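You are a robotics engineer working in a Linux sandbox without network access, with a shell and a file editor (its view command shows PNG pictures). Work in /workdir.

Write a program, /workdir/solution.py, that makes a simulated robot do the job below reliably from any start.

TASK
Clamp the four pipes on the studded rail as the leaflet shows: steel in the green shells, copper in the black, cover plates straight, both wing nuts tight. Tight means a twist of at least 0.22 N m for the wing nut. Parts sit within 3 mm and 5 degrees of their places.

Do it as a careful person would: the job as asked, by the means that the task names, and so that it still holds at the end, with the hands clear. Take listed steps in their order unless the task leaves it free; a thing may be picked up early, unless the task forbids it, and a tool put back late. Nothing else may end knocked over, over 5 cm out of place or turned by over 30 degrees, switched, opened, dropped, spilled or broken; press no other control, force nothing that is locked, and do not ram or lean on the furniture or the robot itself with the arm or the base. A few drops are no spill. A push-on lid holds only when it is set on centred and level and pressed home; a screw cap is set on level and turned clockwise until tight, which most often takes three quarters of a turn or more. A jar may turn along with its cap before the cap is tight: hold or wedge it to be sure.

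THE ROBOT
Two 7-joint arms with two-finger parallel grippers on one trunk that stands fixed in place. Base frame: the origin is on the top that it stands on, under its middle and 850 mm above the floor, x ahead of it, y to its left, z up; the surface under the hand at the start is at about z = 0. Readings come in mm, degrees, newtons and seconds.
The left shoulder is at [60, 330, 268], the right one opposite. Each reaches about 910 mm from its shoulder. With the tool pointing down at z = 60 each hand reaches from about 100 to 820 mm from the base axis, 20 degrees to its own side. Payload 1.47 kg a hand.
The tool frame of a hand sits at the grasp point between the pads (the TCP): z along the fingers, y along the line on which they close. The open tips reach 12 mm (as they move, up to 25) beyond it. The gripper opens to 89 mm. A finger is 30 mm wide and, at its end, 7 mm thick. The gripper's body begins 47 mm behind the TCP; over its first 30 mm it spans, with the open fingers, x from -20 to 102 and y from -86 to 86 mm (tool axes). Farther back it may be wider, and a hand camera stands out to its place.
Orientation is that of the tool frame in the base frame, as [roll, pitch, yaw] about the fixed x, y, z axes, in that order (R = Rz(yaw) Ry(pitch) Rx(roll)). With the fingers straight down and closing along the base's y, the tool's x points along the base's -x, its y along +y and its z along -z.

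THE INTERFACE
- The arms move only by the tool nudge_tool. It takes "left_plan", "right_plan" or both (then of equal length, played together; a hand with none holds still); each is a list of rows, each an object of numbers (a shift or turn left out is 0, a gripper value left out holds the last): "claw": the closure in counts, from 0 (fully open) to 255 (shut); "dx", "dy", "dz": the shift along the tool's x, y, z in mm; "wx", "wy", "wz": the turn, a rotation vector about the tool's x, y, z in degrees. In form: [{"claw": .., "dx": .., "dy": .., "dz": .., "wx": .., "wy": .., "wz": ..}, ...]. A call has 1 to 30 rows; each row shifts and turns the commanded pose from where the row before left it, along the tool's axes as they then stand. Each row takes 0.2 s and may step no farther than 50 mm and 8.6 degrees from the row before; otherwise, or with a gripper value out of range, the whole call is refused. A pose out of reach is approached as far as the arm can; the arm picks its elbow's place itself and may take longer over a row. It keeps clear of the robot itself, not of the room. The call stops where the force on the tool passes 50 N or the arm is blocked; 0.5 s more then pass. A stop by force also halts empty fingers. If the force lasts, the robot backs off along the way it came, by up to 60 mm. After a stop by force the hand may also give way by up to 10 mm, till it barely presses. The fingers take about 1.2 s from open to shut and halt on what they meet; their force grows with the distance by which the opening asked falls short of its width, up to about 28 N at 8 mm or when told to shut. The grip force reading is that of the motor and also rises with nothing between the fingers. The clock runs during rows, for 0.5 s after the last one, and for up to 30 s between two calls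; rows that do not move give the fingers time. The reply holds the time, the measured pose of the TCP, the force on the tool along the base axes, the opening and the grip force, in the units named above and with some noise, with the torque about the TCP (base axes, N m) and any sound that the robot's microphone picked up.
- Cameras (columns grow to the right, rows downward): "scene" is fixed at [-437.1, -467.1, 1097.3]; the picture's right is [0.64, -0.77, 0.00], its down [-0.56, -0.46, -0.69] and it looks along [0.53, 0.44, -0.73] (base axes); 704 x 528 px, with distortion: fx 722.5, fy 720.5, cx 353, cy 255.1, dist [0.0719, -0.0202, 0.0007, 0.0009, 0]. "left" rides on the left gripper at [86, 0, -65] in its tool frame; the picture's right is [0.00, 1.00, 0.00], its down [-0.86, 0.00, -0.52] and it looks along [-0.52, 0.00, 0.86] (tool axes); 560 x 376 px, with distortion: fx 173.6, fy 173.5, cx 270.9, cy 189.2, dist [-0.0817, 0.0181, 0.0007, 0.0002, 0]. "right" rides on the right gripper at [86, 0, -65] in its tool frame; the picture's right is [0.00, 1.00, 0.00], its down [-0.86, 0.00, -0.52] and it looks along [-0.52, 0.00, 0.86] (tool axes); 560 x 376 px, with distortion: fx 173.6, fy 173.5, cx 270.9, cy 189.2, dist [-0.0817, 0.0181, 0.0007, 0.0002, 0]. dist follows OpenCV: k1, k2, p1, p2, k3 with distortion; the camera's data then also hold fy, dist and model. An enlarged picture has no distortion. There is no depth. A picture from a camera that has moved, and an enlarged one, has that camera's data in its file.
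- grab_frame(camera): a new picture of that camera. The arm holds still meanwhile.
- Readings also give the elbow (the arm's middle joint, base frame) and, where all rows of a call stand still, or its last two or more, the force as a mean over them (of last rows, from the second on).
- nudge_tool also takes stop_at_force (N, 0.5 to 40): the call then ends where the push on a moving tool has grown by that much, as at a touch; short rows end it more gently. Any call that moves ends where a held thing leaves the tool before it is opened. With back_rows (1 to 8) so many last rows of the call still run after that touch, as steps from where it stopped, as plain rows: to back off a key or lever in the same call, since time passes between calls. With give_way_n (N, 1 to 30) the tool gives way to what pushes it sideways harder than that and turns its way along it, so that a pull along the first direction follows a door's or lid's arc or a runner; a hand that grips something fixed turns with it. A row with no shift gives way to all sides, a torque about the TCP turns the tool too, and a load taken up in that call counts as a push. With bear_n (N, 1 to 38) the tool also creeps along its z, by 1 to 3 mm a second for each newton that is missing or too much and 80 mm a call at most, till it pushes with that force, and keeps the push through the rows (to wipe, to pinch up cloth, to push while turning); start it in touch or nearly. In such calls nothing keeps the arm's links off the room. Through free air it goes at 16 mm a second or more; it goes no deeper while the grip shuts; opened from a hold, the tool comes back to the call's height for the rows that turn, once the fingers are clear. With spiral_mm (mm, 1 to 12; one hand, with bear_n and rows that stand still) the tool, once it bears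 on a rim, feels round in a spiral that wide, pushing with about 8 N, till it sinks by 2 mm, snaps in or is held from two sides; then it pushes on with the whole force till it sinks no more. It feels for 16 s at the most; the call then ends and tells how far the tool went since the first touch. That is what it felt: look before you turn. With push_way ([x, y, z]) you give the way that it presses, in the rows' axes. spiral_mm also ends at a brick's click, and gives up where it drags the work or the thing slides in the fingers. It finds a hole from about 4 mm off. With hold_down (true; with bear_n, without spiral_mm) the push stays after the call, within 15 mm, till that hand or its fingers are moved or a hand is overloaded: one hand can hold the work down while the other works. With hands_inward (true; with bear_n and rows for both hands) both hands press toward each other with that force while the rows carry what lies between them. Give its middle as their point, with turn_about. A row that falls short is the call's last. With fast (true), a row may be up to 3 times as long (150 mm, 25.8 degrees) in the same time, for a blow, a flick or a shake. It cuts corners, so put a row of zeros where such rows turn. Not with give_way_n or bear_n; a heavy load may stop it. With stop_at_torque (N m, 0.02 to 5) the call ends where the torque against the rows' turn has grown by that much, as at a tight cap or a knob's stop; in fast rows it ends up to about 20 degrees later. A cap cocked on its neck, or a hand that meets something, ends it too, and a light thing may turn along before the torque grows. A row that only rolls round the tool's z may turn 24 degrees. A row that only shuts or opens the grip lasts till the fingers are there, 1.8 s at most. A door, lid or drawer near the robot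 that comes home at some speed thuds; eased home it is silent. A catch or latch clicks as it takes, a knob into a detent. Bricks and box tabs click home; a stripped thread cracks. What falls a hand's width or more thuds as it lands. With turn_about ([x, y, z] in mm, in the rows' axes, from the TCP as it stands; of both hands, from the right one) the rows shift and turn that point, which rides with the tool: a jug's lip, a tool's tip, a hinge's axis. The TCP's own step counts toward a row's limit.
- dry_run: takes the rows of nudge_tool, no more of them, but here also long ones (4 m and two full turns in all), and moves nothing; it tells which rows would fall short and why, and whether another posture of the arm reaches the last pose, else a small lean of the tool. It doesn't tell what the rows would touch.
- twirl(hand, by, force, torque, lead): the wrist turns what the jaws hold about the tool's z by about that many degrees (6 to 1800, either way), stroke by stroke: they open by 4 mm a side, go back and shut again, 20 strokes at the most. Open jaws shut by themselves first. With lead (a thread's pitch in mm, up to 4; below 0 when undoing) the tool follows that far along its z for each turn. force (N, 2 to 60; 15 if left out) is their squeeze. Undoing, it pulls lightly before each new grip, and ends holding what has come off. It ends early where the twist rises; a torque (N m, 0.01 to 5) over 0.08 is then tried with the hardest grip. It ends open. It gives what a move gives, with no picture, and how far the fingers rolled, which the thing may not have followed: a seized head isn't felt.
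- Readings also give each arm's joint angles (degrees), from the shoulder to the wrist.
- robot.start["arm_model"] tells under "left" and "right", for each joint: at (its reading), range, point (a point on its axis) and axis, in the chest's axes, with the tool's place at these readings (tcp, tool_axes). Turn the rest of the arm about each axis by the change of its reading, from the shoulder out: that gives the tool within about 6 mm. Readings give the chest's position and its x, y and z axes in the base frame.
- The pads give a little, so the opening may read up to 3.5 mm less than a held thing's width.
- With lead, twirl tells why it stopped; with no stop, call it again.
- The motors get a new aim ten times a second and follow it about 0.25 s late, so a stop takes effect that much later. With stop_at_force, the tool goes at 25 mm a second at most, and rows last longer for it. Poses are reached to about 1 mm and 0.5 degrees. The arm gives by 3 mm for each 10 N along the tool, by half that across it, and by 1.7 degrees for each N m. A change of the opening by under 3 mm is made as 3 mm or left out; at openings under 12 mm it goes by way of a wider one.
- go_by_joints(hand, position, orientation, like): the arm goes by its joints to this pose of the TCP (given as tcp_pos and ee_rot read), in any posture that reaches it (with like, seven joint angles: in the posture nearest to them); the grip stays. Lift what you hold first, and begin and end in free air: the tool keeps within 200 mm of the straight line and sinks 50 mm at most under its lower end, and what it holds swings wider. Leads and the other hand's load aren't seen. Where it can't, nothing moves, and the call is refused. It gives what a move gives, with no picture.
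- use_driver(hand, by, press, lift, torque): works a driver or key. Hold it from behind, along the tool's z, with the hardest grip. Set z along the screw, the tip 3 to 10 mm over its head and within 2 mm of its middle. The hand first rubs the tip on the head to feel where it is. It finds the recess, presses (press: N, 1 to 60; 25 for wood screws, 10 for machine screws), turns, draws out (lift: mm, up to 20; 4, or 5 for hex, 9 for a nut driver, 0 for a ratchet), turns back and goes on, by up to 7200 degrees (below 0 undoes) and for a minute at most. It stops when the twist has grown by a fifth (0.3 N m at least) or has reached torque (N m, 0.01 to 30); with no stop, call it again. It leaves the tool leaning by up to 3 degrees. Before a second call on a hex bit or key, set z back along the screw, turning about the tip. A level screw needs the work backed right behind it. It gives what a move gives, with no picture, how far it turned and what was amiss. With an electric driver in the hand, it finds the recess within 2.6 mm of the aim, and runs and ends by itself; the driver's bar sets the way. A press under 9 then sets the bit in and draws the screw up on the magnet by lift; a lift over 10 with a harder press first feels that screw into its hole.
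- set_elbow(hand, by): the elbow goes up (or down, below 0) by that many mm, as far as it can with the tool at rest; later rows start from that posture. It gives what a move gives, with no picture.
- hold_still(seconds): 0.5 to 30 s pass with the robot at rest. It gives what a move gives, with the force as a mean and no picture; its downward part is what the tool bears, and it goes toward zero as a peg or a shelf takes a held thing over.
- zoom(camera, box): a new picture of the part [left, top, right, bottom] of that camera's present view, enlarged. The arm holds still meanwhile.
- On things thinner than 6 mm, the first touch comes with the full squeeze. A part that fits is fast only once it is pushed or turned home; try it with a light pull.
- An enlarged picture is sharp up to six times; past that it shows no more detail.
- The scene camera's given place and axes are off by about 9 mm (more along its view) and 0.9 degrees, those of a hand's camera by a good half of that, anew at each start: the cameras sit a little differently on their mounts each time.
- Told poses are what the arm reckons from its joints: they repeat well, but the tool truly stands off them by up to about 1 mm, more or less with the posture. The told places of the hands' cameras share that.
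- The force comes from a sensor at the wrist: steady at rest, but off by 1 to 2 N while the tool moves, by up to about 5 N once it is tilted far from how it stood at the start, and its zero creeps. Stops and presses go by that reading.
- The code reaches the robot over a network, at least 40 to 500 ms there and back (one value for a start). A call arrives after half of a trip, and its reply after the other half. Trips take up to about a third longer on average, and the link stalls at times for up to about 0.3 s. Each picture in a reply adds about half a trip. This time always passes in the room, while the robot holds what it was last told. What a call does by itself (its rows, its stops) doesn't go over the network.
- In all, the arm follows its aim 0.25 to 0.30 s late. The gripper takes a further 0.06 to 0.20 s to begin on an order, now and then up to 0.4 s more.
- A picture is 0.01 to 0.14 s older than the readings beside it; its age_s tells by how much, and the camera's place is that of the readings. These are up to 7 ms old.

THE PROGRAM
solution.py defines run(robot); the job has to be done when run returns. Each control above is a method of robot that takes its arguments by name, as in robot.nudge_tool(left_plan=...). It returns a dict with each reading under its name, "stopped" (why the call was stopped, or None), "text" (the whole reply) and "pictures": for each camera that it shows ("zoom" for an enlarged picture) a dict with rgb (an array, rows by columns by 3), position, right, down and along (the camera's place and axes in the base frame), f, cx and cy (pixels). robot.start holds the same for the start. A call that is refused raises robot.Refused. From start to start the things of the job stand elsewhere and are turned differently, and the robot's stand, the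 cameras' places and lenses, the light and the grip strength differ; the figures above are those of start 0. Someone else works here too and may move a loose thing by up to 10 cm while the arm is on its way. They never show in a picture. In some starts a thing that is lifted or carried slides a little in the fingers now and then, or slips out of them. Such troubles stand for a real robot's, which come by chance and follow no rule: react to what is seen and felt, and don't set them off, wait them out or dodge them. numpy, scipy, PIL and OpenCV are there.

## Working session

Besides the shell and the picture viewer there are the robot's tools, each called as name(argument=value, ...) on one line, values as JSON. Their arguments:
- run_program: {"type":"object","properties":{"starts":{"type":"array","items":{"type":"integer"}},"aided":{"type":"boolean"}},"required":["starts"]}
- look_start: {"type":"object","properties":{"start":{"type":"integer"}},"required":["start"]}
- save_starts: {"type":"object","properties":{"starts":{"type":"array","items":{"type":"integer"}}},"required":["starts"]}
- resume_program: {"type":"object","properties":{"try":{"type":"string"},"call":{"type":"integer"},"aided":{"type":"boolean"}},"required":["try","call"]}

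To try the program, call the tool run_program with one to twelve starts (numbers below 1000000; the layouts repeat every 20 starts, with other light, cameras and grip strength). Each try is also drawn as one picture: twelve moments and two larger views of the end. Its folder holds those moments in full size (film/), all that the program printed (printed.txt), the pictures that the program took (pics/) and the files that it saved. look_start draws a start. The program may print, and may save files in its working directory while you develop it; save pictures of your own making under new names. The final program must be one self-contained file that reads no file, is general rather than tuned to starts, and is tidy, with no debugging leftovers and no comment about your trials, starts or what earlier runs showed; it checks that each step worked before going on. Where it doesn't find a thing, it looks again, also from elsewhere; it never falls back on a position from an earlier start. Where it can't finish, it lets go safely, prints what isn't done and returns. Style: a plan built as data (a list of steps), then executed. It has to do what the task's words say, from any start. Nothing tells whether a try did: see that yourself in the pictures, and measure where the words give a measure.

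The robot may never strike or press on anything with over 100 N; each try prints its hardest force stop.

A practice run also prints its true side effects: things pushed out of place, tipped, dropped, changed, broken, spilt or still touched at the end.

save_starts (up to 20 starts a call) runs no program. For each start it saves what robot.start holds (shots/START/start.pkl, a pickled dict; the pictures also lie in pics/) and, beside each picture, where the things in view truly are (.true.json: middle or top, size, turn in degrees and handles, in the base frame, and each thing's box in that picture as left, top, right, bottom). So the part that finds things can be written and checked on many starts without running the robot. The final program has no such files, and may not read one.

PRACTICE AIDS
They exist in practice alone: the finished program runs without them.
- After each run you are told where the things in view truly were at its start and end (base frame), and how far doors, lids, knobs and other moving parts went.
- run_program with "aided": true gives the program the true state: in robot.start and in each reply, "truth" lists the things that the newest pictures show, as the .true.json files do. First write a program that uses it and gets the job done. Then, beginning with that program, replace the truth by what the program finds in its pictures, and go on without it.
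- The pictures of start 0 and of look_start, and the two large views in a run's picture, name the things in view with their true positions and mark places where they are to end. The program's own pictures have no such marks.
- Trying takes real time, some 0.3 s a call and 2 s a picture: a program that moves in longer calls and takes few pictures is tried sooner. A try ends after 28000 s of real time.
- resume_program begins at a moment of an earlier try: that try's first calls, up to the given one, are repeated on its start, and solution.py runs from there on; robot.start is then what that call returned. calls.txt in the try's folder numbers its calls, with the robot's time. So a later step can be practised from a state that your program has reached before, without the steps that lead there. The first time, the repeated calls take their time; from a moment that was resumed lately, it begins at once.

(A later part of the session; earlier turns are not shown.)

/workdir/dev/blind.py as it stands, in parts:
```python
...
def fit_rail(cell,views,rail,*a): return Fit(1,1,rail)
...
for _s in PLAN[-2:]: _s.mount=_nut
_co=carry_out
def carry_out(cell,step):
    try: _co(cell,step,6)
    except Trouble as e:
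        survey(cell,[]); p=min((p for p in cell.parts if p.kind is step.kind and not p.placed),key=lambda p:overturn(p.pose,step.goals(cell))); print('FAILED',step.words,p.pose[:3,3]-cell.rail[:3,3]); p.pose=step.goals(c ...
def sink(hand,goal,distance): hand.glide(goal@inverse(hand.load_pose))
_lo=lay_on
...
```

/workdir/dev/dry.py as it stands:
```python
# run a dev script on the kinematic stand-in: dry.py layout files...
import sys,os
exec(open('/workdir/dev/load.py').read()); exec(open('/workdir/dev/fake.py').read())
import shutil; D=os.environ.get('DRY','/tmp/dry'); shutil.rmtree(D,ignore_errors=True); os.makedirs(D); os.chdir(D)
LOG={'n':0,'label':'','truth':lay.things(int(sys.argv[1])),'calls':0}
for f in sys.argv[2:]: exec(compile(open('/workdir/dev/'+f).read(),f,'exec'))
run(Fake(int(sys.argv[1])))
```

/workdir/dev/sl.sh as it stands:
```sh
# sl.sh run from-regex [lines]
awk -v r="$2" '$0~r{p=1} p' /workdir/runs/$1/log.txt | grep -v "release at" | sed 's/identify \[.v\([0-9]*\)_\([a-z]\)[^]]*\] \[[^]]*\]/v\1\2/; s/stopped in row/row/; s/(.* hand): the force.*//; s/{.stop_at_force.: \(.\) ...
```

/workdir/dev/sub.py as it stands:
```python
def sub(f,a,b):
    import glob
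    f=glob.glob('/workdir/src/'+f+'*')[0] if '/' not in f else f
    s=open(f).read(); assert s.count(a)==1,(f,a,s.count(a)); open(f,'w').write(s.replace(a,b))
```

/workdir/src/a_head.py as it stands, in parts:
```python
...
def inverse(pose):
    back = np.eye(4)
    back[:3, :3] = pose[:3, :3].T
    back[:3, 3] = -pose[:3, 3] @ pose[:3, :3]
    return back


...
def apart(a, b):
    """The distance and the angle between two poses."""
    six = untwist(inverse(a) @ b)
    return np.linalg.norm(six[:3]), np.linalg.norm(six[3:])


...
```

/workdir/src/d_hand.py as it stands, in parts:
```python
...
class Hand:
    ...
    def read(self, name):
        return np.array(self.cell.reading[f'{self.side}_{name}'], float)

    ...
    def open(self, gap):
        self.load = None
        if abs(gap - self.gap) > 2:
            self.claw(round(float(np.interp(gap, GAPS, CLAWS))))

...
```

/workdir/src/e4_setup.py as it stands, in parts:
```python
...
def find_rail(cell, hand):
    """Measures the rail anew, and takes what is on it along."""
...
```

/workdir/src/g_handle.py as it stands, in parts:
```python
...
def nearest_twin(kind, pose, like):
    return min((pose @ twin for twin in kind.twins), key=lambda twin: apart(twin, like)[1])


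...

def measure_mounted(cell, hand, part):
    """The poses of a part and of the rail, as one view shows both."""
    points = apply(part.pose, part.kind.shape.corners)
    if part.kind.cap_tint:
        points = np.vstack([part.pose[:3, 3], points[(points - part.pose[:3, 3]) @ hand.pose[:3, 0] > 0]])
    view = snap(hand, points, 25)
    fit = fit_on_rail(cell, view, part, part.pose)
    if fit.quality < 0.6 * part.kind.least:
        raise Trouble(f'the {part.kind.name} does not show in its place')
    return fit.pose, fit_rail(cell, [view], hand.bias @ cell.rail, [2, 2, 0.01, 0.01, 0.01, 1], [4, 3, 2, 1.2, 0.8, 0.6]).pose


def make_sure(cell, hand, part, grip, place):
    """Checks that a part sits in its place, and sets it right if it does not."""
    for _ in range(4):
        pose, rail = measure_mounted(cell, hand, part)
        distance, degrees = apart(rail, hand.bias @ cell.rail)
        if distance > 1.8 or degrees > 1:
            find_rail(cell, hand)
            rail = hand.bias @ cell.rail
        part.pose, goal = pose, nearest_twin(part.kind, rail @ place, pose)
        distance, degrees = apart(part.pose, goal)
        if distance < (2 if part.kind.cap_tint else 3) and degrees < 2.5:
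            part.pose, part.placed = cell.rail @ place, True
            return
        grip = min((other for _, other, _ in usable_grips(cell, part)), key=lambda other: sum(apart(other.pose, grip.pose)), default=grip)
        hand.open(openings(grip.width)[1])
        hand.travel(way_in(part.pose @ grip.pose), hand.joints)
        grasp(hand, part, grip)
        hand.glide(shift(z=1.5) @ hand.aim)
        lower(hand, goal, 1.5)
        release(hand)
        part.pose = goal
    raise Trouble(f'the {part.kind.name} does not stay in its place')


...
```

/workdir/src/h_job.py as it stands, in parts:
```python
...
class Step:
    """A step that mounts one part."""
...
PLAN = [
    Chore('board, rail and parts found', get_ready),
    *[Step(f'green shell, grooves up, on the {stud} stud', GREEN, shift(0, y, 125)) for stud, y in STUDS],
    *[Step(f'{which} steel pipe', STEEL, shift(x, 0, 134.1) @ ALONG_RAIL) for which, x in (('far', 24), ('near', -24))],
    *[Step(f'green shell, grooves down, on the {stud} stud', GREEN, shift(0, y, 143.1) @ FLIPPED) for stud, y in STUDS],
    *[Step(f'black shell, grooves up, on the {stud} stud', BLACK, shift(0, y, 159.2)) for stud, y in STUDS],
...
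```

```bash
cd /workdir; python3 - <<'E'
exec(open('dev/sub.py').read())
sub('g_',"""def measure_mounted(cell, hand, part):
    \"\"\"The poses of a part and of the rail, as one view shows both.\"\"\"""","""def rail_in(cell, view):
    return fit_rail(cell, [view], view.hand.bias @ cell.rail, [2, 2, 0.01, 0.01, 0.01, 1], [4, 3, 2, 1.2, 0.8, 0.6]).pose


def measure_mounted(cell, hand, part):
    \"\"\"The poses of a part and of the rail, as one view shows both, so that the camera's errors cancel.\"\"\"""")
sub('g_',"""    return fit.pose, fit_rail(cell, [view], hand.bias @ cell.rail, [2, 2, 0.01, 0.01, 0.01, 1], [4, 3, 2, 1.2, 0.8, 0.6]).pose
""","""    rail = rail_in(cell, view)
    distance, degrees = apart(rail, hand.bias @ cell.rail)
    if distance > 2.5 or degrees > 1:
        find_rail(cell, hand)
        rail = rail_in(cell, view)
    return fit.pose, rail
""")
sub('g_',"""    for _ in range(4):
        pose, rail = measure_mounted(cell, hand, part)
        distance, degrees = apart(rail, hand.bias @ cell.rail)
        if distance > 1.8 or degrees > 1:
            find_rail(cell, hand)
            rail = hand.bias @ cell.rail
        part.pose, goal = pose, nearest_twin(part.kind, rail @ place, pose)
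        distance, degrees = apart(part.pose, goal)
        if distance < (2 if part.kind.cap_tint else 3) and degrees < 2.5:
""","""    for leeway in (1.4, 1.6, 1.9, 2.2):
        part.pose, rail = measure_mounted(cell, hand, part)
        goal = nearest_twin(part.kind, rail @ place, part.pose)
        distance, degrees = apart(part.pose, goal)
        along = abs((inverse(goal) @ part.pose)[0, 3])
        if distance < 3 and degrees < 2.5 and (along < leeway or not part.kind.cap_tint):
""")
sub('dev/blind.py',"""_co=carry_out
def carry_out(cell,step):
    try: _co(cell,step,6)""","""_co=Step.carry_out
def carry_out(step,cell):
    try: _co(step,cell,6)""")
sub('dev/blind.py',"def sink(","Step.carry_out=carry_out; PLAN[0].carry_out=get_ready\ndef sink(")
E
grep -n "slipped" runs/040_start14[1-9]/log.txt runs/040_start15*/log.txt | cut -c1-150;  bash dev/sl.sh 040_start149 "take 28. cover" 14; bash dev/sl.sh 040_start152 "take 3[5-9]. cover" 30
```

```text
runs/040_start142/log.txt:154:## 632 call 297 near copper pipe: the copper pipe slipped out of the fingers
runs/040_start149/log.txt:31:## 107 call 67 green shell, grooves up, on the left stud: the green shell slipped out of the fingers
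runs/040_start149/log.txt:171:## 549 call 299 cover plate on the left stud: the cover plate slipped out of the fingers
runs/040_start149/log.txt:214:## 702 call 393 wing nut tight on the left stud: the wing nut slipped out of the fingers
runs/040_start152/log.txt:30:## 98 call 66 green shell, grooves up, on the left stud: the green shell slipped out of the fingers
runs/040_start152/log.txt:224:## 708 call 405 cover plate on the right stud: the cover plate slipped out of the fingers
runs/040_start154/log.txt:194:## 687 call 352 wing nut tight on the left stud: the wing nut slipped out of the fingers
 take 288 cover plate [154.2 -330.2 23.4] right FINAL w 30.0 o 46 at [0 0 -6.8] lean 0 -> 0 goal [0.3 62.5 183.3] tip 0
 v078r -> [154.4 -330 23.4] yaw -0.2 up [0 0 1.] q 0.62 err [-0.5 0.1 -0.6] (yaw -90.0 tilt 0)
 gap 29.9 force [0.1 -0.2 0.7] [0.2 0 -0.3 0 0.1 0 ]
 in hand 79 [-0 -0.1 0.1] [0 0.1 0.2] gap 29.9 err [-0.5 -0.7 -0.6] (yaw -90.0 tilt 0)
 move 299 {} [33.5 12.3 147.6] turn -0 gap 0 F [0.7 0.1 5.8] 2.0s stopped (right hand): the held thing left the tool; the commanded pose
## 549 call 299 cover plate on the left stud: the cover plate slipped out of the fingers
 v081e -> [154.1 -327.7 23.4] yaw -6.4 up [-0 -0 1.] q 0.02 err [13.2 -31.5 8.4] (yaw -96.0 tilt 0)
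 v082e -> [140.7 -296.2 14.5] yaw 173.5 up [-0 0 1.] q 0.50 err [-0.2 0 -0.5] (yaw -96.0 tilt 0)
 take 303 cover plate [140.7 -296.2 14.5] right FINAL w 66.0 o 82 at [0 0 -1.4] lean 0 -> 0 goal [0.3 62.5 183.3] tip 0
 v083r -> [141.2 -296 14.5] yaw 173.5 up [-0 0 1.] q 0.63 err [0.2 0.2 -0.5] (yaw -96.0 tilt 0)
 gap 66.0 force [0 0.2 0.6] [-0.2 0 0.1 0 -0.2 0 ]
 in hand 84 [-0.1 -0.7 -0.1] [-0.1 0.2 0.7] gap 66.0 err [-0.2 1.2 -0.5] (yaw -96.0 tilt 0)
 in hand 85 [-0.1 0.1 0.1] [-0.2 0.1 0.7] gap 66.0 err [-0.3 -1 -0.7] (yaw 90.0 tilt 0)
 move 316 {'bear_n': 4} [0.4 0.4 -4.2] turn 0 gap 66 F [-0.4 0.8 3.4] 3.4s 
 take 375 cover plate [153.6 -330.7 23.5] right FINAL w 30.0 o 46 at [0 0 -6.8] lean 0 -> 0 goal [0.5 62.5 183.3] tip 0
 v104r -> [154 -330.4 23.5] yaw 179.5 up [-0 -0 1.] q 0.61 err [-1 -1.8 -0.5] (yaw -90.0 tilt 0)
 gap 30.1 force [0 0 0.3] [-0.5 0 0.1 0 -0.1 0 ]
 in hand 105 [-0.2 -0.1 0.6] [-0.6 0 0.7] gap 30.1 err [-1 -1.3 -0.5] (yaw -90.0 tilt 0)
 in hand 106 [-0.1 0 0.4] [-1 0 0.9] gap 30.1 err [1 -1.2 -0.6] (yaw 89.0 tilt 0)
 move 390 {'bear_n': 4} [0.2 0.2 -16.5] turn 0 gap 30 F [0.9 -0.2 3.3] 3.2s 
 on rail v107_measuremounted-r-cover [-0.6 -0.4 -0 0 0 -0.3] q 0.64 err [1.3 -0.6 0.3] (yaw 90.0 tilt 0)
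 rail ['v107_measuremounted-r-cover'] [285.1 48.5 0 ] -0.9 q 0.31
## 687 call 393 Done: cover plate on the left stud
 take 393 cover plate [154.3 -265.6 23.5] right FINAL w 66.0 o 82 at [0 0.7 -4.2] lean 10 -> 10 goal [-0.5 -62.5 183.3] tip 0
 v108r -> [154.3 -264.5 23.5] yaw -0.6 up [0 -0 1.] q 0.61 err [-0.7 -0.9 -0.5] (yaw -90.0 tilt 0)
 gap 65.9 force [-0.1 0.4 0.1] [0.2 0 -0.4 0 0 0 ]
 in hand 109 [-0.2 -0 0.3] [-1.5 0.1 1.2] gap 65.9 err [-0.5 -0.9 -0.5] (yaw -90.0 tilt 0)
 move 405 {} [0.3 -0.1 -0.1] turn 0 gap 0 F [-0.1 0.3 -0.1] 1.3s stopped (right hand): the held thing left the tool; the commanded pose
## 708 call 405 cover plate on the right stud: the cover plate slipped out of the fingers
 v111e -> [153 -265.2 23.6] yaw -0.1 up [0 -0 1.] q 0.62 err [-1 -0.6 -0.4] (yaw -90.0 tilt 0)
 v112e -> [148.7 -325.1 23.5] yaw -0.2 up [0 0 1.] q -0.25 err [-5.3 -60.4 -0.5] (yaw -90.0 tilt 0)
 take 412 cover plate [153 -265.2 23.6] right FINAL w 66.0 o 82 at [0 0.7 -4.2] lean 10 -> 10 goal [-0.5 -62.5 183.3] tip 0
 v113r -> [153.2 -265 23.5] yaw -0.3 up [-0 -0 1.] q 0.61 err [-0.8 -0.4 -0.5] (yaw -90.0 tilt 0)
 gap 65.9 force [-0.1 0.3 0 ] [0.3 0 -0.8 0 0.1 0 ]
 in hand 114 [-0.1 0.2 0.2] [-1.8 0.1 1.3] gap 65.9 err [-0.1 -0.4 -0.5] (yaw -90.0 tilt 0)
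 in hand 115 [-0.1 0.1 0.3] [-2 0 1.5] gap 65.9 err [0.2 -0.2 -0.2] (yaw 90.0 tilt 1)
 move 427 {'bear_n': 4} [-0.2 0.3 -15.2] turn 0 gap 67 F [0.9 0 2.9] 3.2s 
 on rail v116_measuremounted-r-cover [0.1 0.4 -0 -0 0 -0.5] q 0.48 err [0.6 -0.5 0.3] (yaw 89.0 tilt 0)
 rail ['v116_measuremounted-r-cover'] [286 49 0.] -0.7 q 0.46
## 741 call 431 Done: cover plate on the right stud
 take 431 wing nut [267.2 -369.5 20 ] right stage w 40.8 o 57 at [0 -7.3 -3.5] lean 0 -> 0 goal [-47.4 -324.7 20 ] tip 90
 v117r -> [268.7 -367.5 20 ] yaw 115.5 up [0 1 0.] q 0.72 err [-0.3 -0.9 0 ] (yaw 116.0 tilt 90)
 gap 41.3 force [-0.1 0.1 -0.1] [-0 0 -0.3 -0 0 -0 ]
 in hand 118 [0.1 0.6 -0.2] [-0.6 0 0.1] gap 41.3 err [-0.1 -1.2 -0 ] (yaw 116.0 tilt 90)
```

```bash
cd /workdir && wc -l src/*.py && cat dev/dryall.sh && cat dev/mk.sh && ls runs | tail -5
```

```text
    95 src/a_head.py
   122 src/b_arm.py
   278 src/c_shapes.py
   294 src/d_hand.py
   161 src/e1_view.py
   152 src/e2_fit.py
   192 src/e3_find.py
   151 src/e4_setup.py
   268 src/f_choose.py
   259 src/g_handle.py
   142 src/h_job.py
  2114 total
#!/bin/bash
# dry run on the given layouts, two at a time
cd /workdir
one(){ DRY=/tmp/dry$1 timeout 1500 python3 dev/dry.py $1 hook.py blind.py > /tmp/dry_$1.txt 2>&1; }
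export -f one
printf '%s\n' "$@" | xargs -P2 -I{} bash -c 'one {}'
for k in "$@"; do echo "== $k: $(grep -c ' take ' /tmp/dry$k/log.txt) takes"; awk '{$1="";print}' /tmp/dry_$k.txt | uniq -c | cut -c1-170; done
#!/bin/bash
cd /workdir; cat src/*.py "$@" > solution.py
040_start152
040_start153
040_start154
040_start156
040_start159
```

```bash
cd /workdir && cat src/h_job.py
```

```text
# ---------------------------------------------------------------- the job

def choose_part(cell, step):
    """The part that is easiest to bring to a step's place, and the carry or push that comes next for it."""
    kind, goals = step.kind, step.goals(cell)
    if cell.count(kind) < kind.count:
        survey(cell, [kind], cell.last_seen.get(kind))
    parts = sorted((part for part in cell.parts if part.kind is kind and not part.placed),
                   key=lambda part: (part.pose[2, 3] < SEAT, round(overturn(part.pose, goals) / 45), part.pose[1, 3]))
    parts = [part for part in parts if overturn(part.pose, goals) < overturn(parts[0].pose, goals) + 100]
    for part in parts:
        if carry := plan_carry(cell, part, goals):
            return part, carry
    for part in parts:
        if part.pose[2, 3] < SEAT and (rake := plan_rake(cell, part)):
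            return part, rake
    for part in parts:
        cell.lose(part)
    raise Impasse(f'no {kind.name} can be taken' if parts else f'no {kind.name} is to be found')


def let_go(cell, hand):
    """Puts what a hand holds back where it came from, else on a free spot, else on whatever is under it."""
    part, origin = hand.load, hand.load_origin
    elsewhere = [laid(part.kind, shift(*spot - origin[:3, 3]) @ origin, BOARD_TOP) for spot in free_spots(cell, part)]
    hand.retreat(shift(z=headroom(part.kind, part.pose)) @ hand.aim)
    for goal in [origin] * int(origin[2, 3] < SEAT and hand.load_seen is not None) + elsewhere:
        with contextlib.suppress(Trouble):
            if hand.load_seen is not None:
                put_down(cell, hand, goal)
            else:
                hand.travel(way_down(part.kind, goal, inverse(hand.load_pose)))
                break
        if not hand.load:
            return
    any(hand.feel(shift(z=-100) @ hand.aim) for _ in range(5))
    release(hand)
    cell.lose(part)


def recover(cell):
    """Empties the hands and brings them into the clear."""
    for hand in cell.hands:
        with contextlib.suppress(Trouble):
            if hand.load:
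                let_go(cell, hand)
            if finger_room(cell.solids(), hand.pose[None], [hand.gap])[0] < 10:
                hand.open(max(hand.gap, 20))
                hand.retreat(hand.aim @ shift(z=-LIFT))


def draw_out(cell, attempts=6):
    """Rakes out the parts that the fingers cannot get at, while there is still a pipe to do it with."""
    kinds = BLACK, PLATE, NUT
    for _ in range(attempts):
        for kind in kinds:
            survey(cell, [kind], cell.last_seen.get(kind))
        trapped = [part for part in cell.parts if part.kind in kinds and part.pose[2, 3] < SEAT and not usable_grips(cell, part)]
        rakes = [(part, rake) for part in trapped if not (rake := plan_rake(cell, part)) or rake.poker.pipe]
        if not rakes:
            return
        part, rake = rakes[0]
        try:
            rake_out(cell, part, rake) if rake else cell.lose(part)
        except Trouble as trouble:
            print(f'raking: {trouble}')
            recover(cell)


@dataclass
class Chore:
    """A step that prepares others."""
    words: str
    carry_out: object


@dataclass
class Step:
    """A step that mounts one part."""
    words: str
    kind: Kind
    place: np.ndarray       # in the rail's frame
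    mount: object = lay_on

    def goals(self, cell):
        turns = [turn(z=yaw) for yaw in range(0, 360, 45)] if self.kind is NUT else self.kind.twins
        return [cell.rail @ self.place @ twin for twin in turns]

    def carry_out(self, cell, attempts=20):
        done, impasses = sum(part.placed for part in cell.parts), 0
        for _ in range(attempts):
            try:
                part, move = choose_part(cell, self)
                if isinstance(move, Rake):
                    rake_out(cell, part, move)
                else:
                    part.shunned.append(move.grip)
                    take(cell, part, move)
                    if move.final:
                        move.goal = move.hand.bias @ move.goal
                        bring(move.hand, move.goal, move.setting)
                        return self.mount(cell, move, self.place)
                    put_down(cell, move.hand, move.goal, move.setting)
                part.shunned.clear()
            except Trouble as trouble:
                print(f'{self.words}: {trouble}')
                recover(cell)
                impasses += isinstance(trouble, Impasse)
                if impasses > 3 or sum(part.placed for part in cell.parts) > done:
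                    raise
                if isinstance(trouble, Misfit):
                    find_rail(cell, move.hand)
        raise Trouble('every attempt failed')


STUDS, FLIPPED, ALONG_RAIL = (('left', STUD_Y), ('right', -STUD_Y)), turn(x=180), turn(z=90)
PLAN = [
    Chore('board, rail and parts found', get_ready),
    *[Step(f'green shell, grooves up, on the {stud} stud', GREEN, shift(0, y, 125)) for stud, y in STUDS],
    *[Step(f'{which} steel pipe', STEEL, shift(x, 0, 134.1) @ ALONG_RAIL) for which, x in (('far', 24), ('near', -24))],
    *[Step(f'green shell, grooves down, on the {stud} stud', GREEN, shift(0, y, 143.1) @ FLIPPED) for stud, y in STUDS],
    *[Step(f'black shell, grooves up, on the {stud} stud', BLACK, shift(0, y, 159.2)) for stud, y in STUDS],
    Chore('parts drawn out of tight places', draw_out),
    *[Step(f'{which} copper pipe', COPPER, shift(x, 0, 166.4) @ ALONG_RAIL) for which, x in (('far', 20), ('near', -20))],
    *[Step(f'black shell, grooves down, on the {stud} stud', BLACK, shift(0, y, 173.7) @ FLIPPED) for stud, y in STUDS],
    *[Step(f'cover plate on the {stud} stud', PLATE, shift(0, y, 183.3)) for stud, y in STUDS],
    *[Step(f'wing nut tight on the {stud} stud', NUT, shift(0, y, 196.3), screw_on) for stud, y in STUDS],
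]


def run(robot):
    cell, to_do = Cell(robot), list(PLAN)
    try:
        while to_do:
            to_do[0].carry_out(cell)
            print(f'Done: {to_do.pop(0).words}')
    except Trouble as trouble:
        print(f'Stopped: {trouble}. Not done: {"; ".join(step.words for step in to_do)}.')
    for hand in cell.hands:
        with contextlib.suppress(Trouble):
            hand.park()
```

```bash
cd /workdir && cat src/a_head.py src/b_arm.py src/c_shapes.py
```

```text
"""Clamps four pipes on the studded rail, in the order of the leaflet.

The hand cameras find every part by fitting its shape to the picture. Each grip and
each path is checked against a model of the bench before the arm moves, and each
placed part is measured before the next one is fetched. The job itself is PLAN, at
the end of the file. Lengths are in mm, angles in degrees, poses 4 x 4 matrices.
"""
import contextlib
import heapq
import itertools
from dataclasses import dataclass, field

import cv2
import numpy as np
from scipy.spatial.transform import Rotation


class Trouble(Exception):
    """A step did not go as it should."""


class Misfit(Trouble):
    """A part does not go on where the rail was last found."""


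class Impasse(Trouble):
    """No part is known that could be taken for a step."""


class Refusal(Trouble):
    """The robot declined a call, and nothing moved."""


# ---------------------------------------------------------------- poses

def shift(x=0.0, y=0.0, z=0.0):
    pose = np.eye(4)
    pose[:3, 3] = x, y, z
    return pose


def twist(six):
    """The pose given by a shift and a rotation vector."""
    pose = shift(*six[:3])
    pose[:3, :3] = cv2.Rodrigues(np.radians(np.array(six[3:], float)))[0]
    return pose


def turn(x=0.0, y=0.0, z=0.0):
    return twist([0, 0, 0, x, y, z])


def untwist(pose):
    return np.r_[pose[:3, 3], Rotation.from_matrix(pose[:3, :3]).as_rotvec(degrees=True)]


def inverse(pose):
    back = np.eye(4)
    back[:3, :3] = pose[:3, :3].T
    back[:3, 3] = -pose[:3, 3] @ pose[:3, :3]
    return back


def apply(pose, points):
    """Points carried by a pose, or by each of a stack of poses."""
    moved = np.asarray(points, float) @ np.swapaxes(pose[..., :3, :3], -1, -2)
    return moved + (pose[..., None, :3, 3] if pose.ndim > 2 else pose[:3, 3])


def apart(a, b):
    """The distance and the angle between two poses."""
    six = untwist(inverse(a) @ b)
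    return np.linalg.norm(six[:3]), np.linalg.norm(six[3:])


def angle(a, b):
    return np.degrees(np.arccos(np.clip(np.dot(unit(a), unit(b)), -1, 1)))


def unit(vectors):
    vectors = np.asarray(vectors, float)
    return vectors / (np.linalg.norm(vectors, axis=-1, keepdims=True) + 1e-12)


def aligning(a, b):
    """The smallest turn that takes direction a to direction b."""
    return turn(*unit(np.cross(a, b)) * angle(a, b))


UP = np.array([0.0, 0.0, 1.0])
DOWN = turn(y=180)      # the tool pointing down, its camera toward -x
CAMERA = shift(86, 0, -65) @ turn(y=-31.24) @ turn(z=90)      # the hand camera in the tool's frame, as built
HOVER, LIFT = 65.0, 45.0        # how far the tool stands off before it takes a part, and how far it lifts it


# ---------------------------------------------------------------- room and robot as solids

def box(low, high, frame=np.eye(4)):
    """A solid as its middle's pose and its half sizes."""
    low, high = np.array(low, float), np.array(high, float)
    return frame @ shift(*(low + high) / 2), np.abs(high - low) / 2


def moved(frame, boxes):
    return [(frame @ pose, half) for pose, half in boxes]


def distance_to_boxes(points, boxes):
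    """Each point's distance from the nearest box, below 0 inside one."""
    flat = points.reshape(-1, 3).astype(np.float32)
    nearest = np.full(len(flat), 1e3, np.float32)
    for pose, half in boxes:
        back = inverse(pose).astype(np.float32)
        over = np.abs(back[:3, :3] @ flat.T + back[:3, 3:]) - half.astype(np.float32)[:, None]
        outside = np.sqrt((np.maximum(over, 0) ** 2).sum(0))
        nearest = np.minimum(nearest, outside + np.minimum(over.max(0), 0))
    return nearest.reshape(points.shape[:-1])


def distance_between_balls(a, a_radius, b, b_radius):
    """The least gap between two sets of balls, for each of a stack of postures."""
    square = (a ** 2).sum(-1)[..., :, None] + (b ** 2).sum(-1)[..., None, :] - 2 * a @ np.swapaxes(b, -1, -2)
    return (np.sqrt(np.maximum(square, 0)) - a_radius[:, None] - b_radius).min((-1, -2))


def finger_reach(gap):
    """How far the finger tips stand beyond the tool point at this opening."""
    return np.sqrt(55.0 ** 2 - (gap / 2 - 9) ** 2) - 30.0


def gripper_balls(gap):
    """The gripper as balls (x, y, z, radius) in the tool frame; all but the fingers have a margin."""
    y, z = gap / 2, finger_reach(gap)
    side = [(x, y + 3.3, z - back, 3.4) for x in np.linspace(-12.6, 12.6, 5) for back in (3.4, 10, 18, 27, 36)]
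    side += [(x, y + out, z, 0) for x in (-15.5, 15.5) for out in (0, 6.6)]
    side += [(0, y + 7.5, z - 14, 6.5), (0, y + 9, z - 25, 7), (0, y + 12, z - 35, 9),
             (9, y + 11, z - 46, 12), (-9, y + 11, z - 46, 12), (0, y + 19, z - 52, 13),
             (0, y + 26, z - 63, 19.5), (0, y / 2 + 37, z / 2 - 77, 19),
             (0, 14, -69, 23), (0, 30, -69, 23), (0, 22, -92, 32), (0, 12, -118, 40)]
    side += [(84, 6, -78, 14), (96, 6, -79, 15), (91, 6, -89, 14), (-44, 7, -89, 18), (-44, 7, -108, 18), (0, 42, -162, 14)]
    middle = [(0, 0, -69, 23), (0, 0, -150, 45), (70, 0, -95, 12), (55, 0, -106, 12), (40, 0, -117, 12)]
    return np.array(side + [(x, -y, z, r) for x, y, z, r in side] + middle)


# The right arm, stretched upward, as (link, x, y, z, radius) from its shoulder; the left is its mirror image.
ARM_BALLS = np.array([
    (0, 0, 0, -240, 48), (0, 0, 0, -200, 48), (0, 0, 0, -160, 48), (0, 0, 0, -120, 48), (1, 0, 0, -70, 50),
    (1, 0, 0, 0, 54), (1, 0, 40, 0, 50), (2, 0, 90, 0, 50), (2, 0, 95, 60, 48), (2, 0, 55, 120, 48),
    (2, 0, 0, 170, 48), (3, 0, 0, 240, 50), (3, 52, -20, 293, 50), (4, 52, -85, 293, 46), (4, 15, -85, 340, 44),
    (4, -25, -20, 385, 48), (4, -25, 0, 440, 44), (5, -25, 0, 490, 42), (5, -25, -35, 550, 42),
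    (5, -25, -72, 600, 40), (5, -25, -72, 635, 40), (6, -25, -10, 635, 42), (6, -101, 0, 605, 42),
    (6, -101, 0, 650, 42), (6, -101, 0, 700, 42)], float)
MAST_BALLS = np.array([(-10 - 0.33 * h, 0, 120 + h, 32 + 0.02 * h) for h in range(0, 560, 35)]
                      + [(-140, y, 790, 90) for y in (-50, 50)] + [(0, 0, 35, 58)], float)
ROBOT_FEET = [box((-110, -32, 92), (75, 32, 120)),
              *[box((-r, -r, 0), (r, r, top), shift(x, y) @ turn(z=yaw))
                for x, y, r, top in ((0, 0, 42, 90), (60, 330, 47, 12), (60, -330, 47, 12)) for yaw in (0, 30, 60)]]


class Chain:
    """An arm's kinematics, for many postures at once."""

    def __init__(self, model, chest, mirrored):
        self.limits = np.array(model['range']) - [(0, 0), (0, 0), (0, 0), (-30, 2), (0, 0), (0, 0), (-6, 6)]
        self.points, self.axes = apply(chest, model['point']), unit(model['axis']) @ chest[:3, :3].T
        tool = shift(*model['tcp'])
        tool[:3, :3] = Rotation.from_matrix(np.transpose(model['tool_axes'])).as_matrix()
        upright = self.links(-np.array([model['at']]))[0]
        self.points = np.array([apply(link, point) for link, point in zip(upright, self.points)])
        self.axes = np.array([link[:3, :3] @ axis for link, axis in zip(upright, self.axes)])
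        self.tool_at_zero = upright[7] @ chest @ tool
        self.ball_link, self.ball_radius = ARM_BALLS[:, 0].astype(int), ARM_BALLS[:, 4]
        self.ball_centre = self.points[0] + ARM_BALLS[:, 1:4] * (1, -1 if mirrored else 1, 1)

    def links(self, joints):
        poses = np.tile(np.eye(4), (len(joints), 8, 1, 1))
        for i, (axis, point) in enumerate(zip(self.axes, self.points)):
            cross, angles = np.cross(np.eye(3), axis), np.radians(joints[:, i])[:, None, None]
            step = poses[:, i + 1]
            step[:, :3, :3] += np.sin(angles) * cross + (1 - np.cos(angles)) * (cross @ cross)
            step[:, :3, 3] = point - step[:, :3, :3] @ point
            poses[:, i + 1] = poses[:, i] @ step
        return poses

    def tool(self, joints):
        return self.links(np.array([joints], float))[0, 7] @ self.tool_at_zero

    def balls(self, joints):
        """The arm's ball centres and the tool's poses."""
        links = self.links(joints)
        own = links[:, self.ball_link]
        return (own[..., :3, :3] @ self.ball_centre[..., None])[..., 0] + own[..., :3, 3], links[:, 7] @ self.tool_at_zero

    def solve(self, goal, seeds, rounds=30):
        """From each seed, the nearby posture that puts the tool at the goal, and whether there is one."""
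        joints = np.array(seeds, float)
        for _ in range(rounds):
            links = self.links(joints)
            tool = links[:, 7] @ self.tool_at_zero
            spin = Rotation.from_matrix(goal[:3, :3] @ np.swapaxes(tool[:, :3, :3], 1, 2)).as_rotvec()
            error = np.c_[(goal[:3, 3] - tool[:, :3, 3]) / 300, spin]
            size = np.linalg.norm(error, axis=1)
            if size.max() < 1e-4:
                break
            axes = (links[:, :7, :3, :3] @ self.axes[..., None])[..., 0]
            points = (links[:, :7, :3, :3] @ self.points[..., None])[..., 0] + links[:, :7, :3, 3]
            slopes = np.concatenate([np.cross(axes, tool[:, None, :3, 3] - points) / 300, axes], 2)
            damped = np.swapaxes(slopes, 1, 2) @ slopes + (1e-5 + 0.05 * size ** 2)[:, None, None] * np.eye(6)
            joints += np.degrees(slopes @ np.linalg.solve(damped, error[..., None]))[..., 0]
        middle = self.limits.mean(1)
        return (joints - middle + 180) % 360 - 180 + middle, size < 1e-3

    def slack(self, joints):
        """How far the joint nearest to its end is from it."""
        return np.minimum(joints - self.limits[:, 0], self.limits[:, 1] - joints).min(-1)



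# ---------------------------------------------------------------- shapes

def arc(x, y, radius, first=0, last=360, count=25):
    angles = np.radians(np.linspace(first, last, count))[:count - (last - first == 360)]
    return list(np.c_[x + radius * np.cos(angles), y + radius * np.sin(angles)])


def rectangle(x0, y0, x1, y1):
    return [(x0, y0), (x1, y0), (x1, y1), (x0, y1)]


class Prism:
    """An outline drawn out along its frame's z, from low to high."""
    CELL = 0.25

    def __init__(self, outline, low, high, frame=np.eye(4)):
        outline = np.array(outline, float)
        if cv2.contourArea(outline.astype(np.float32), True) < 0:
            outline = outline[::-1]
        self.outline, self.low, self.high, self.frame = outline, low, high, frame
        self.rings = [apply(frame, np.c_[outline, np.full(len(outline), z)]) for z in (low, high)]
        self.origin = outline.min(0) - 1
        self.mask = np.zeros(((np.ptp(outline, axis=0) + 2) / self.CELL).astype(int)[::-1], np.uint8)
        cv2.fillPoly(self.mask, [np.round((outline - self.origin) / self.CELL).astype(np.int32)], 1)

    def holds(self, points):
        local = apply(inverse(self.frame), points.reshape(-1, 3))
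        cell = np.clip((local[:, :2] - self.origin) / self.CELL + 0.5, 0, np.array(self.mask.shape[::-1]) - 1).astype(int)
        within = (self.mask[cell[:, 1], cell[:, 0]] > 0) & (local[:, 2] > self.low) & (local[:, 2] < self.high)
        return within.reshape(points.shape[:-1])

    def edges(self):
        """Each edge as its ends, the normals of the two faces that meet there, and whether it is sharp."""
        (lower, upper), axis = self.rings, self.frame[:3, 2]
        sides = unit(np.cross(np.roll(lower, -1, 0) - lower, axis))
        for i, side in enumerate(sides):
            following = (i + 1) % len(sides)
            yield lower[i], lower[following], side, -axis, True
            yield upper[i], upper[following], side, axis, True
            yield lower[i], upper[i], side, sides[i - 1], angle(side, sides[i - 1]) > 50


class Shape:
    """Prisms put together, and further edges on them."""

    def __init__(self, prisms, edges=(), spacing=1.5):
        self.prisms, self.spacing = prisms, spacing
        samples = []
        for a, b, first, second, sharp in [edge for prism in prisms for edge in prism.edges()] + list(edges):
            count = max(1, round(np.linalg.norm(b - a) / spacing))
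            samples += [np.r_[a + (b - a) * (i + 0.5) / count, unit(b - a), first, second, sharp] for i in range(count)]
        samples = np.array(samples, float)
        samples = samples[~self.holds(samples[:, :3] + 0.5 * unit(samples[:, 6:9] + samples[:, 9:12]))]
        self.points, self.ways, self.first, self.second = np.split(samples[:, :12], 4, 1)
        self.sharp = samples[:, 12] > 0
        self.corners = np.vstack([ring for prism in prisms for ring in prism.rings] or [self.points])
        self.half = np.abs(self.corners).max(0)
        scatter = np.random.default_rng(0).uniform(-self.half, self.half, (300, 3))
        self.filling = scatter[self.holds(scatter)]

    def holds(self, points):
        return np.any([np.zeros(points.shape[:-1], bool)] + [prism.holds(points) for prism in self.prisms], 0)


def mark(outline, z, facing, closed=True):
    """The edges of an outline on a level face that looks up (1) or down (-1)."""
    line = np.array([(x, y, z) for x, y in outline + outline[:closed]], float)
    return [(a, b, facing * UP, facing * UP, True) for a, b in zip(line, line[1:])]


def bore(radius, half_depth, middle=0.0):
    """The two mouths of a hole along z."""
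    return [edge for side in (1, -1) for edge in mark(arc(0, 0, radius, count=17), middle + side * half_depth, side)]


UPRIGHT = turn(x=90)    # the frame of an outline in x and z


def shell_shape(length, height, groove_x, groove_radius):
    top = height / 2
    rim = np.degrees(np.arcsin(0.5 / groove_radius))
    grooves = [p for x in (groove_x, -groove_x) for p in arc(x, top + 0.5, groove_radius, -rim, rim - 180, 13)]
    outline = [(-length / 2, top), (-length / 2, -top), (length / 2, -top), (length / 2, top)] + grooves
    return Shape([Prism(outline, -15, 15, UPRIGHT)], bore(5.2, top))


def nut_shape():
    wing = np.array([(7.3, 1.3), (12, 2.6), (19.5, 10.3), (20.4, 12.8), (19.8, 17.5), (18.5, 20), (16, 20.9),
                     (12.2, 20), (11, 18.8), (7.3, 10.5)]) - (0, 10.45)
    return Shape([Prism(arc(0, 0, 8), -10.45, 0.05)] + [Prism(wing * (side, 1), -1.9, 1.9, UPRIGHT) for side in (1, -1)],
                 bore(4.1, 5.25, -5.2), spacing=1.0)


# ---------------------------------------------------------------- parts and the ways to hold them

@dataclass(eq=False)
class Grip:
    pose: np.ndarray        # the tool in the part's frame
    width: float
    cost: float
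    final: bool             # whether the part may be mounted in this grip
    up: np.ndarray = None   # for a grip that suits only one way of lying, the part's upward direction then


def list_grips(shape, axis, width, headings, offsets, depths, final=True, middle=0.0, risk=0.0):
    """The grips that close along one of the shape's axes, without meeting anything wider."""
    closing = np.eye(3)[axis]
    others = np.delete(np.arange(3), axis)
    grid = middle * closing[None]
    for other in others:
        steps = np.arange(-shape.half[other] + 0.25, shape.half[other], 0.5 if shape.half[other] < 25 else 1.0)
        grid = (grid[:, None] + np.outer(steps, np.eye(3)[other])).reshape(-1, 3)
    faces = [grid[shape.holds(grid + side * closing * (width / 2 - 0.3))] for side in (1, -1)]
    wider = grid[shape.holds(grid + closing * (width / 2 + 1)) | shape.holds(grid - closing * (width / 2 + 1))]
    for heading, offset, depth in itertools.product(headings, offsets, depths):
        along = twist([0, 0, 0, *closing * heading])[:3, :3] @ -np.eye(3)[others[1]]
        across = np.cross(closing, along)
        under = [face[np.abs(face @ across - offset) < 15] for face in faces]
        if min(map(len, under)) == 0:
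            continue
        tip = max((face @ along).min() for face in under) + depth
        held = min((face[face @ along < tip] for face in under), key=len)
        if ((np.abs(wider @ across - offset) < 17) & (wider @ along < tip + 1)).any() or tip - (grid @ along).min() > 55:
            continue
        bite = np.minimum(tip - held @ along, 16 - np.abs(held @ across - offset))
        cost = 8 / min(bite.max(), 7.5) + 4 / (np.ptp(held @ across) + 4) + np.linalg.norm(held.mean(0)) / 20 + abs(offset) / 20
        cost += 0.3 * max(9 - bite.max(), 0) * final
        for side in (1, -1):
            pose = shift(*middle * closing + offset * across + (tip - finger_reach(width)) * along)
            pose[:3, :3] = np.transpose([side * across, side * closing, along])
            yield Grip(pose, width, cost + risk + 0.4 * (width > 50) + (width > 75), final)


@dataclass(eq=False)
class Kind:
    name: str
    colour: str
    shape: Shape
    grips: list
    rests: list             # the turns in which it can lie
    twins: list             # the turns that leave it as it was
    count: int = 2
    homes: tuple = ()       # where the board has places for it
    cap_tint: tuple = ()    # for a pipe, the weights of red, green and blue that bring out its caps
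    solids: list = None
    overreach: float = 0.0  # how far the fingers may reach below it, so that it is let go that much above its seat
    grain: float = 2.0      # the mesh of the coarse search
    trials: int = 5         # how many of its best matches are fitted closely
    least: float = 0.3      # the least quality of a true fit

    def __post_init__(self):
        half = self.shape.half
        self.yaw_step = 180 / np.ceil(0.9 * half[0] / self.grain)
        self.solids = self.solids or [box(-half, half)]
        radius = max(half.min(), 6.0)
        spans = np.maximum(half - radius, 0)
        places = [np.linspace(-span, span, int(np.ceil(1.5 * span / radius)) + 1) for span in spans]
        self.balls = np.array([(*centre, radius * 1.2) for centre in itertools.product(*places)])


ALL_ROUND, HALF_TURN = range(0, 360, 15), [np.eye(4), turn(z=180)]


def shell_kind(colour, *sizes):
    shape = shell_shape(*sizes)
    grips = [grip for axis in range(3) for grip in list_grips(
        shape, axis, 2 * shape.half[axis], ALL_ROUND, (0, 10, -10, 22, -22), (5.2, 6.6, 9, 12, 17))]
    return Kind(colour + ' shell', colour, shape, grips, [np.eye(4), turn(x=180), turn(x=90), turn(y=90)], HALF_TURN, 4)


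def shows_cap(grip):
    """Whether the camera sees a pipe's near end before the fingers go in."""
    eye = grip.pose @ shift(z=-HOVER) @ CAMERA
    return angle(eye[:3, 2], (110 * np.sign(grip.pose[0, 0]), 0, 0) - eye[:3, 3]) < 43


def pipe_kind(metal, diameter, slots, cap_tint):
    radius = diameter / 2
    shape = Shape([Prism(arc(0, 0, radius), -110, 110, turn(y=90))], spacing=2.5)
    grips = list(filter(shows_cap, list_grips(shape, 1, diameter, (0, 15, -15, 30, -30), (0, 15, -15, 30, -30), (8, 10))))
    half = np.array([110, radius * 0.95, radius * 0.35])
    return Kind(metal + ' pipe', metal, shape, grips, [np.eye(4)], HALF_TURN, homes=[(55, y, 20 + radius) for y in slots],
                cap_tint=cap_tint, solids=[box(-half, half, turn(x=roll)) for roll in range(0, 180, 45)], least=0.2)


def plate_kind():
    shape = Shape([Prism(rectangle(-33, -15, 33, 15), -2.5, 2.5)], bore(4.5, 2.5))
    headings = [face + lean for face in (0, 180) for lean in (0, 10, -10, 20, -20)]
    grips = [grip for axis in (0, 1) for grip in list_grips(shape, axis, 2 * shape.half[axis], headings, (0, 10, -10), (3.7, 4.6, 9))]
    return Kind('cover plate', 'steel', shape, grips, [np.eye(4)], HALF_TURN + [turn(x=180), turn(y=180)],
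                homes=[(155, -265, 23), (155, -330, 23)], overreach=5, least=0.4)


def wing_end_grips(shape):
    """Grips on the ends of a lying nut's wings, so deep that they also catch a wing that has sunk to the ground."""
    leans = (0, 23, 0.0), (0, 15, 0.2), (0, 7, 0.4), (15, 6, 1.0), (30, 2, 1.0), (45, 0, 1.0), (60, -2, 1.3)
    for tilt, twin, side, camera, (lean, beyond, cost) in itertools.product((90, 120), HALF_TURN, (0, 180), (90, -90), leans):
        nut = turn(x=tilt) @ twin
        ground = shift(0, apply(nut, (0, 0, 4))[1], apply(nut, shape.corners)[:, 2].min() + 0.7)
        corner = turn(z=side) @ shift(y=beyond) @ turn(x=-lean) @ shift(0, -15.5, finger_reach(40.8))
        yield Grip(inverse(nut) @ ground @ corner @ turn(z=camera) @ DOWN, 40.8, cost, False, nut[2, :3])


def nut_kind():
    shape = nut_shape()
    grips = [*list_grips(shape, 1, 3.8, (0,), (0,), (9,)), *wing_end_grips(shape),
             *list_grips(shape, 1, 3.8, range(-60, 61, 15), (0, 10, -10), (6, 9), final=False),
             *list_grips(shape, 0, 40.8, ALL_ROUND, (0, 7, -7, 10, -10, 13, -13), (4.5, 6, 7.5), final=False, risk=3),
             *list_grips(shape, 2, 10.5, ALL_ROUND, (0, 8, -8, 12, -12), (3, 4.6), final=False, middle=-5.2),
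             *list_grips(shape, 2, 20.9, ALL_ROUND, (0, 6, -6), (6, 8, 12), final=False, risk=4)]
    rests = [np.eye(4), turn(x=120)] + [turn(y=roll) @ turn(x=90) for roll in (0, 17, -17)]
    return Kind('wing nut', 'brass', shape, grips, rests, HALF_TURN, grain=1.2, trials=8,
                solids=[box((-8, -8, -10.5), (8, 8, 0)), box((-20.4, -2, -7), (20.4, 2, 10.5))])


GREEN, BLACK = shell_kind('green', 82, 18, 24, 12.7), shell_kind('black', 68, 14.5, 20, 9.2)
STEEL, COPPER = pipe_kind('steel', 25, (245, 301), (1.5, 0.5, -2)), pipe_kind('copper', 18, (354, 404), (2, -4, 2))
PLATE, NUT = plate_kind(), nut_kind()


@dataclass(eq=False)
class Part:
    kind: Kind
    pose: np.ndarray
    placed: bool = False
    shunned: list = field(default_factory=list)     # the grips that have failed on it

    def solids(self):
        return moved(self.pose, self.kind.solids)


# ---------------------------------------------------------------- the fixture, seen from the middle of the rail's foot

STUD_Y, STUD_TIP, BOARD_TOP, SEAT = 62.5, 196.0, 12.0, 116.0
TABLE = box((-1000, -2000, -100), (2000, 2000, 0))
BOARD = box((-105, -425, 0), (285, 417, BOARD_TOP))
BOARD_SHAPE = Shape([Prism(rectangle(-105, -425, 285, 417), 0, BOARD_TOP)], spacing=6)
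BLOCKS = [box((130, y - 12, 0), (180, y + 12, 21)) for y in (-265, -330)]
SUPPORTS = [BOARD, *BLOCKS, box((-27, 232, 0), (137, 414, 20))]
SPOTS = [(x, y, BOARD_TOP) for x, y in ((190, -340), (-20, -330), (-30, -150), (-110, 20), (72, 0), (55, 325), (-130, 200), (70, -500))]


def rail_shape():
    """The rail's top, with its middle at the height of the seats."""
    studs = [Prism(arc(0, y, 4), 0, STUD_TIP - SEAT) for y in (-STUD_Y, STUD_Y)]
    plates = [Prism(rectangle(-42, y - 20, 42, y + 20), -3, 0) for y in (-STUD_Y, STUD_Y)]
    marks = mark(arc(0, 0, 9.5), -3, 1)
    for side in (1, -1):
        marks += mark([(-7, 40 * side), (-7, 27 * side), (7, 27 * side), (7, 40 * side)], -3, 1, closed=False)
        marks += mark([(-40, 100 * side), (40, 100 * side)], -3, 1, closed=False)
    return Shape(studs + plates, marks)


def finger_shape(gap):
    """The outer edges of the fingers' ends as the hand's camera sees them, in the tool's frame."""
    x, y, z = np.eye(3)
    edges = [((16, 6.63, -5), (16, 6.63, -28), x, y), ((16, 2.5, -3.35), (16, 6, -3.35), x, z),
             ((10, 0.4, -1.15), (-10, 0.4, -1.15), -y, z), ((-16.15, 0.4, -5), (-16.15, 0.4, -23), -y, -x),
             ((5.1, 13.5, -11), (5.1, 13.5, -28), x, y), ((5.1, 9.5, -9.5), (5.1, 12.5, -9.5), x, z)]
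    tip = np.array([0.75, gap / 2, finger_reach(gap)])
    return Shape([], [((tip + a) * side, (tip + b) * side, first * side, second * side, False)
                      for a, b, first, second in edges for side in ((1, 1, 1), (1, -1, 1))], spacing=0.6)


RAIL = rail_shape()
RAIL_SOLIDS = [box((-50, -100, 0), (50, 100, SEAT)), *[box((-4, y - 4, SEAT), (4, y + 4, STUD_TIP)) for y in (-STUD_Y, STUD_Y)],
               *[box((-30, y - 20, SEAT), (30, y + 20, 121)) for y in (-STUD_Y, STUD_Y)]]
FLAT_FIXTURE = [BOARD, *BLOCKS, *[box((x - 12, 222, 0), (x + 12, 424, 40)) for x in (-15, 125)]]
TALL_FIXTURE = [
    *[box((95, y - 7, 0), (285, y + 7, 66)) for y in (-196, 196)], box((95, -210, 62), (285, 210, 74)),
    box((0, -212, -14), (302, 212, 1), shift(96, 0, 73) @ turn(y=-60)), box((170, -140, 62), (275, 140, 280)),
    box((314, -900, 0), (450, 900, 101)), box((450, -1500, 0), (600, 1500, 1500)),
    box((-80, -900, 0), (90, -530, 25)), box((-150, -900, 0), (450, -605, 80)), box((-150, -900, 0), (450, -640, 260)),
    box((5, 523, 0), (50, 900, 30)), box((-150, 550, 0), (50, 900, 55)), box((-150, 575, 0), (85, 900, 70)),
    box((85, 640, 0), (450, 900, 260))]
LEAFLET_RIM = box((90, -215, 60), (100, 215, 76))       # edges that show this near to it are not to be trusted
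UNSEEN = [box((150, -900, 0), (900, 900, 210)), box((440, -900, 0), (900, 900, 335))]      # kept clear of until the board is found
```

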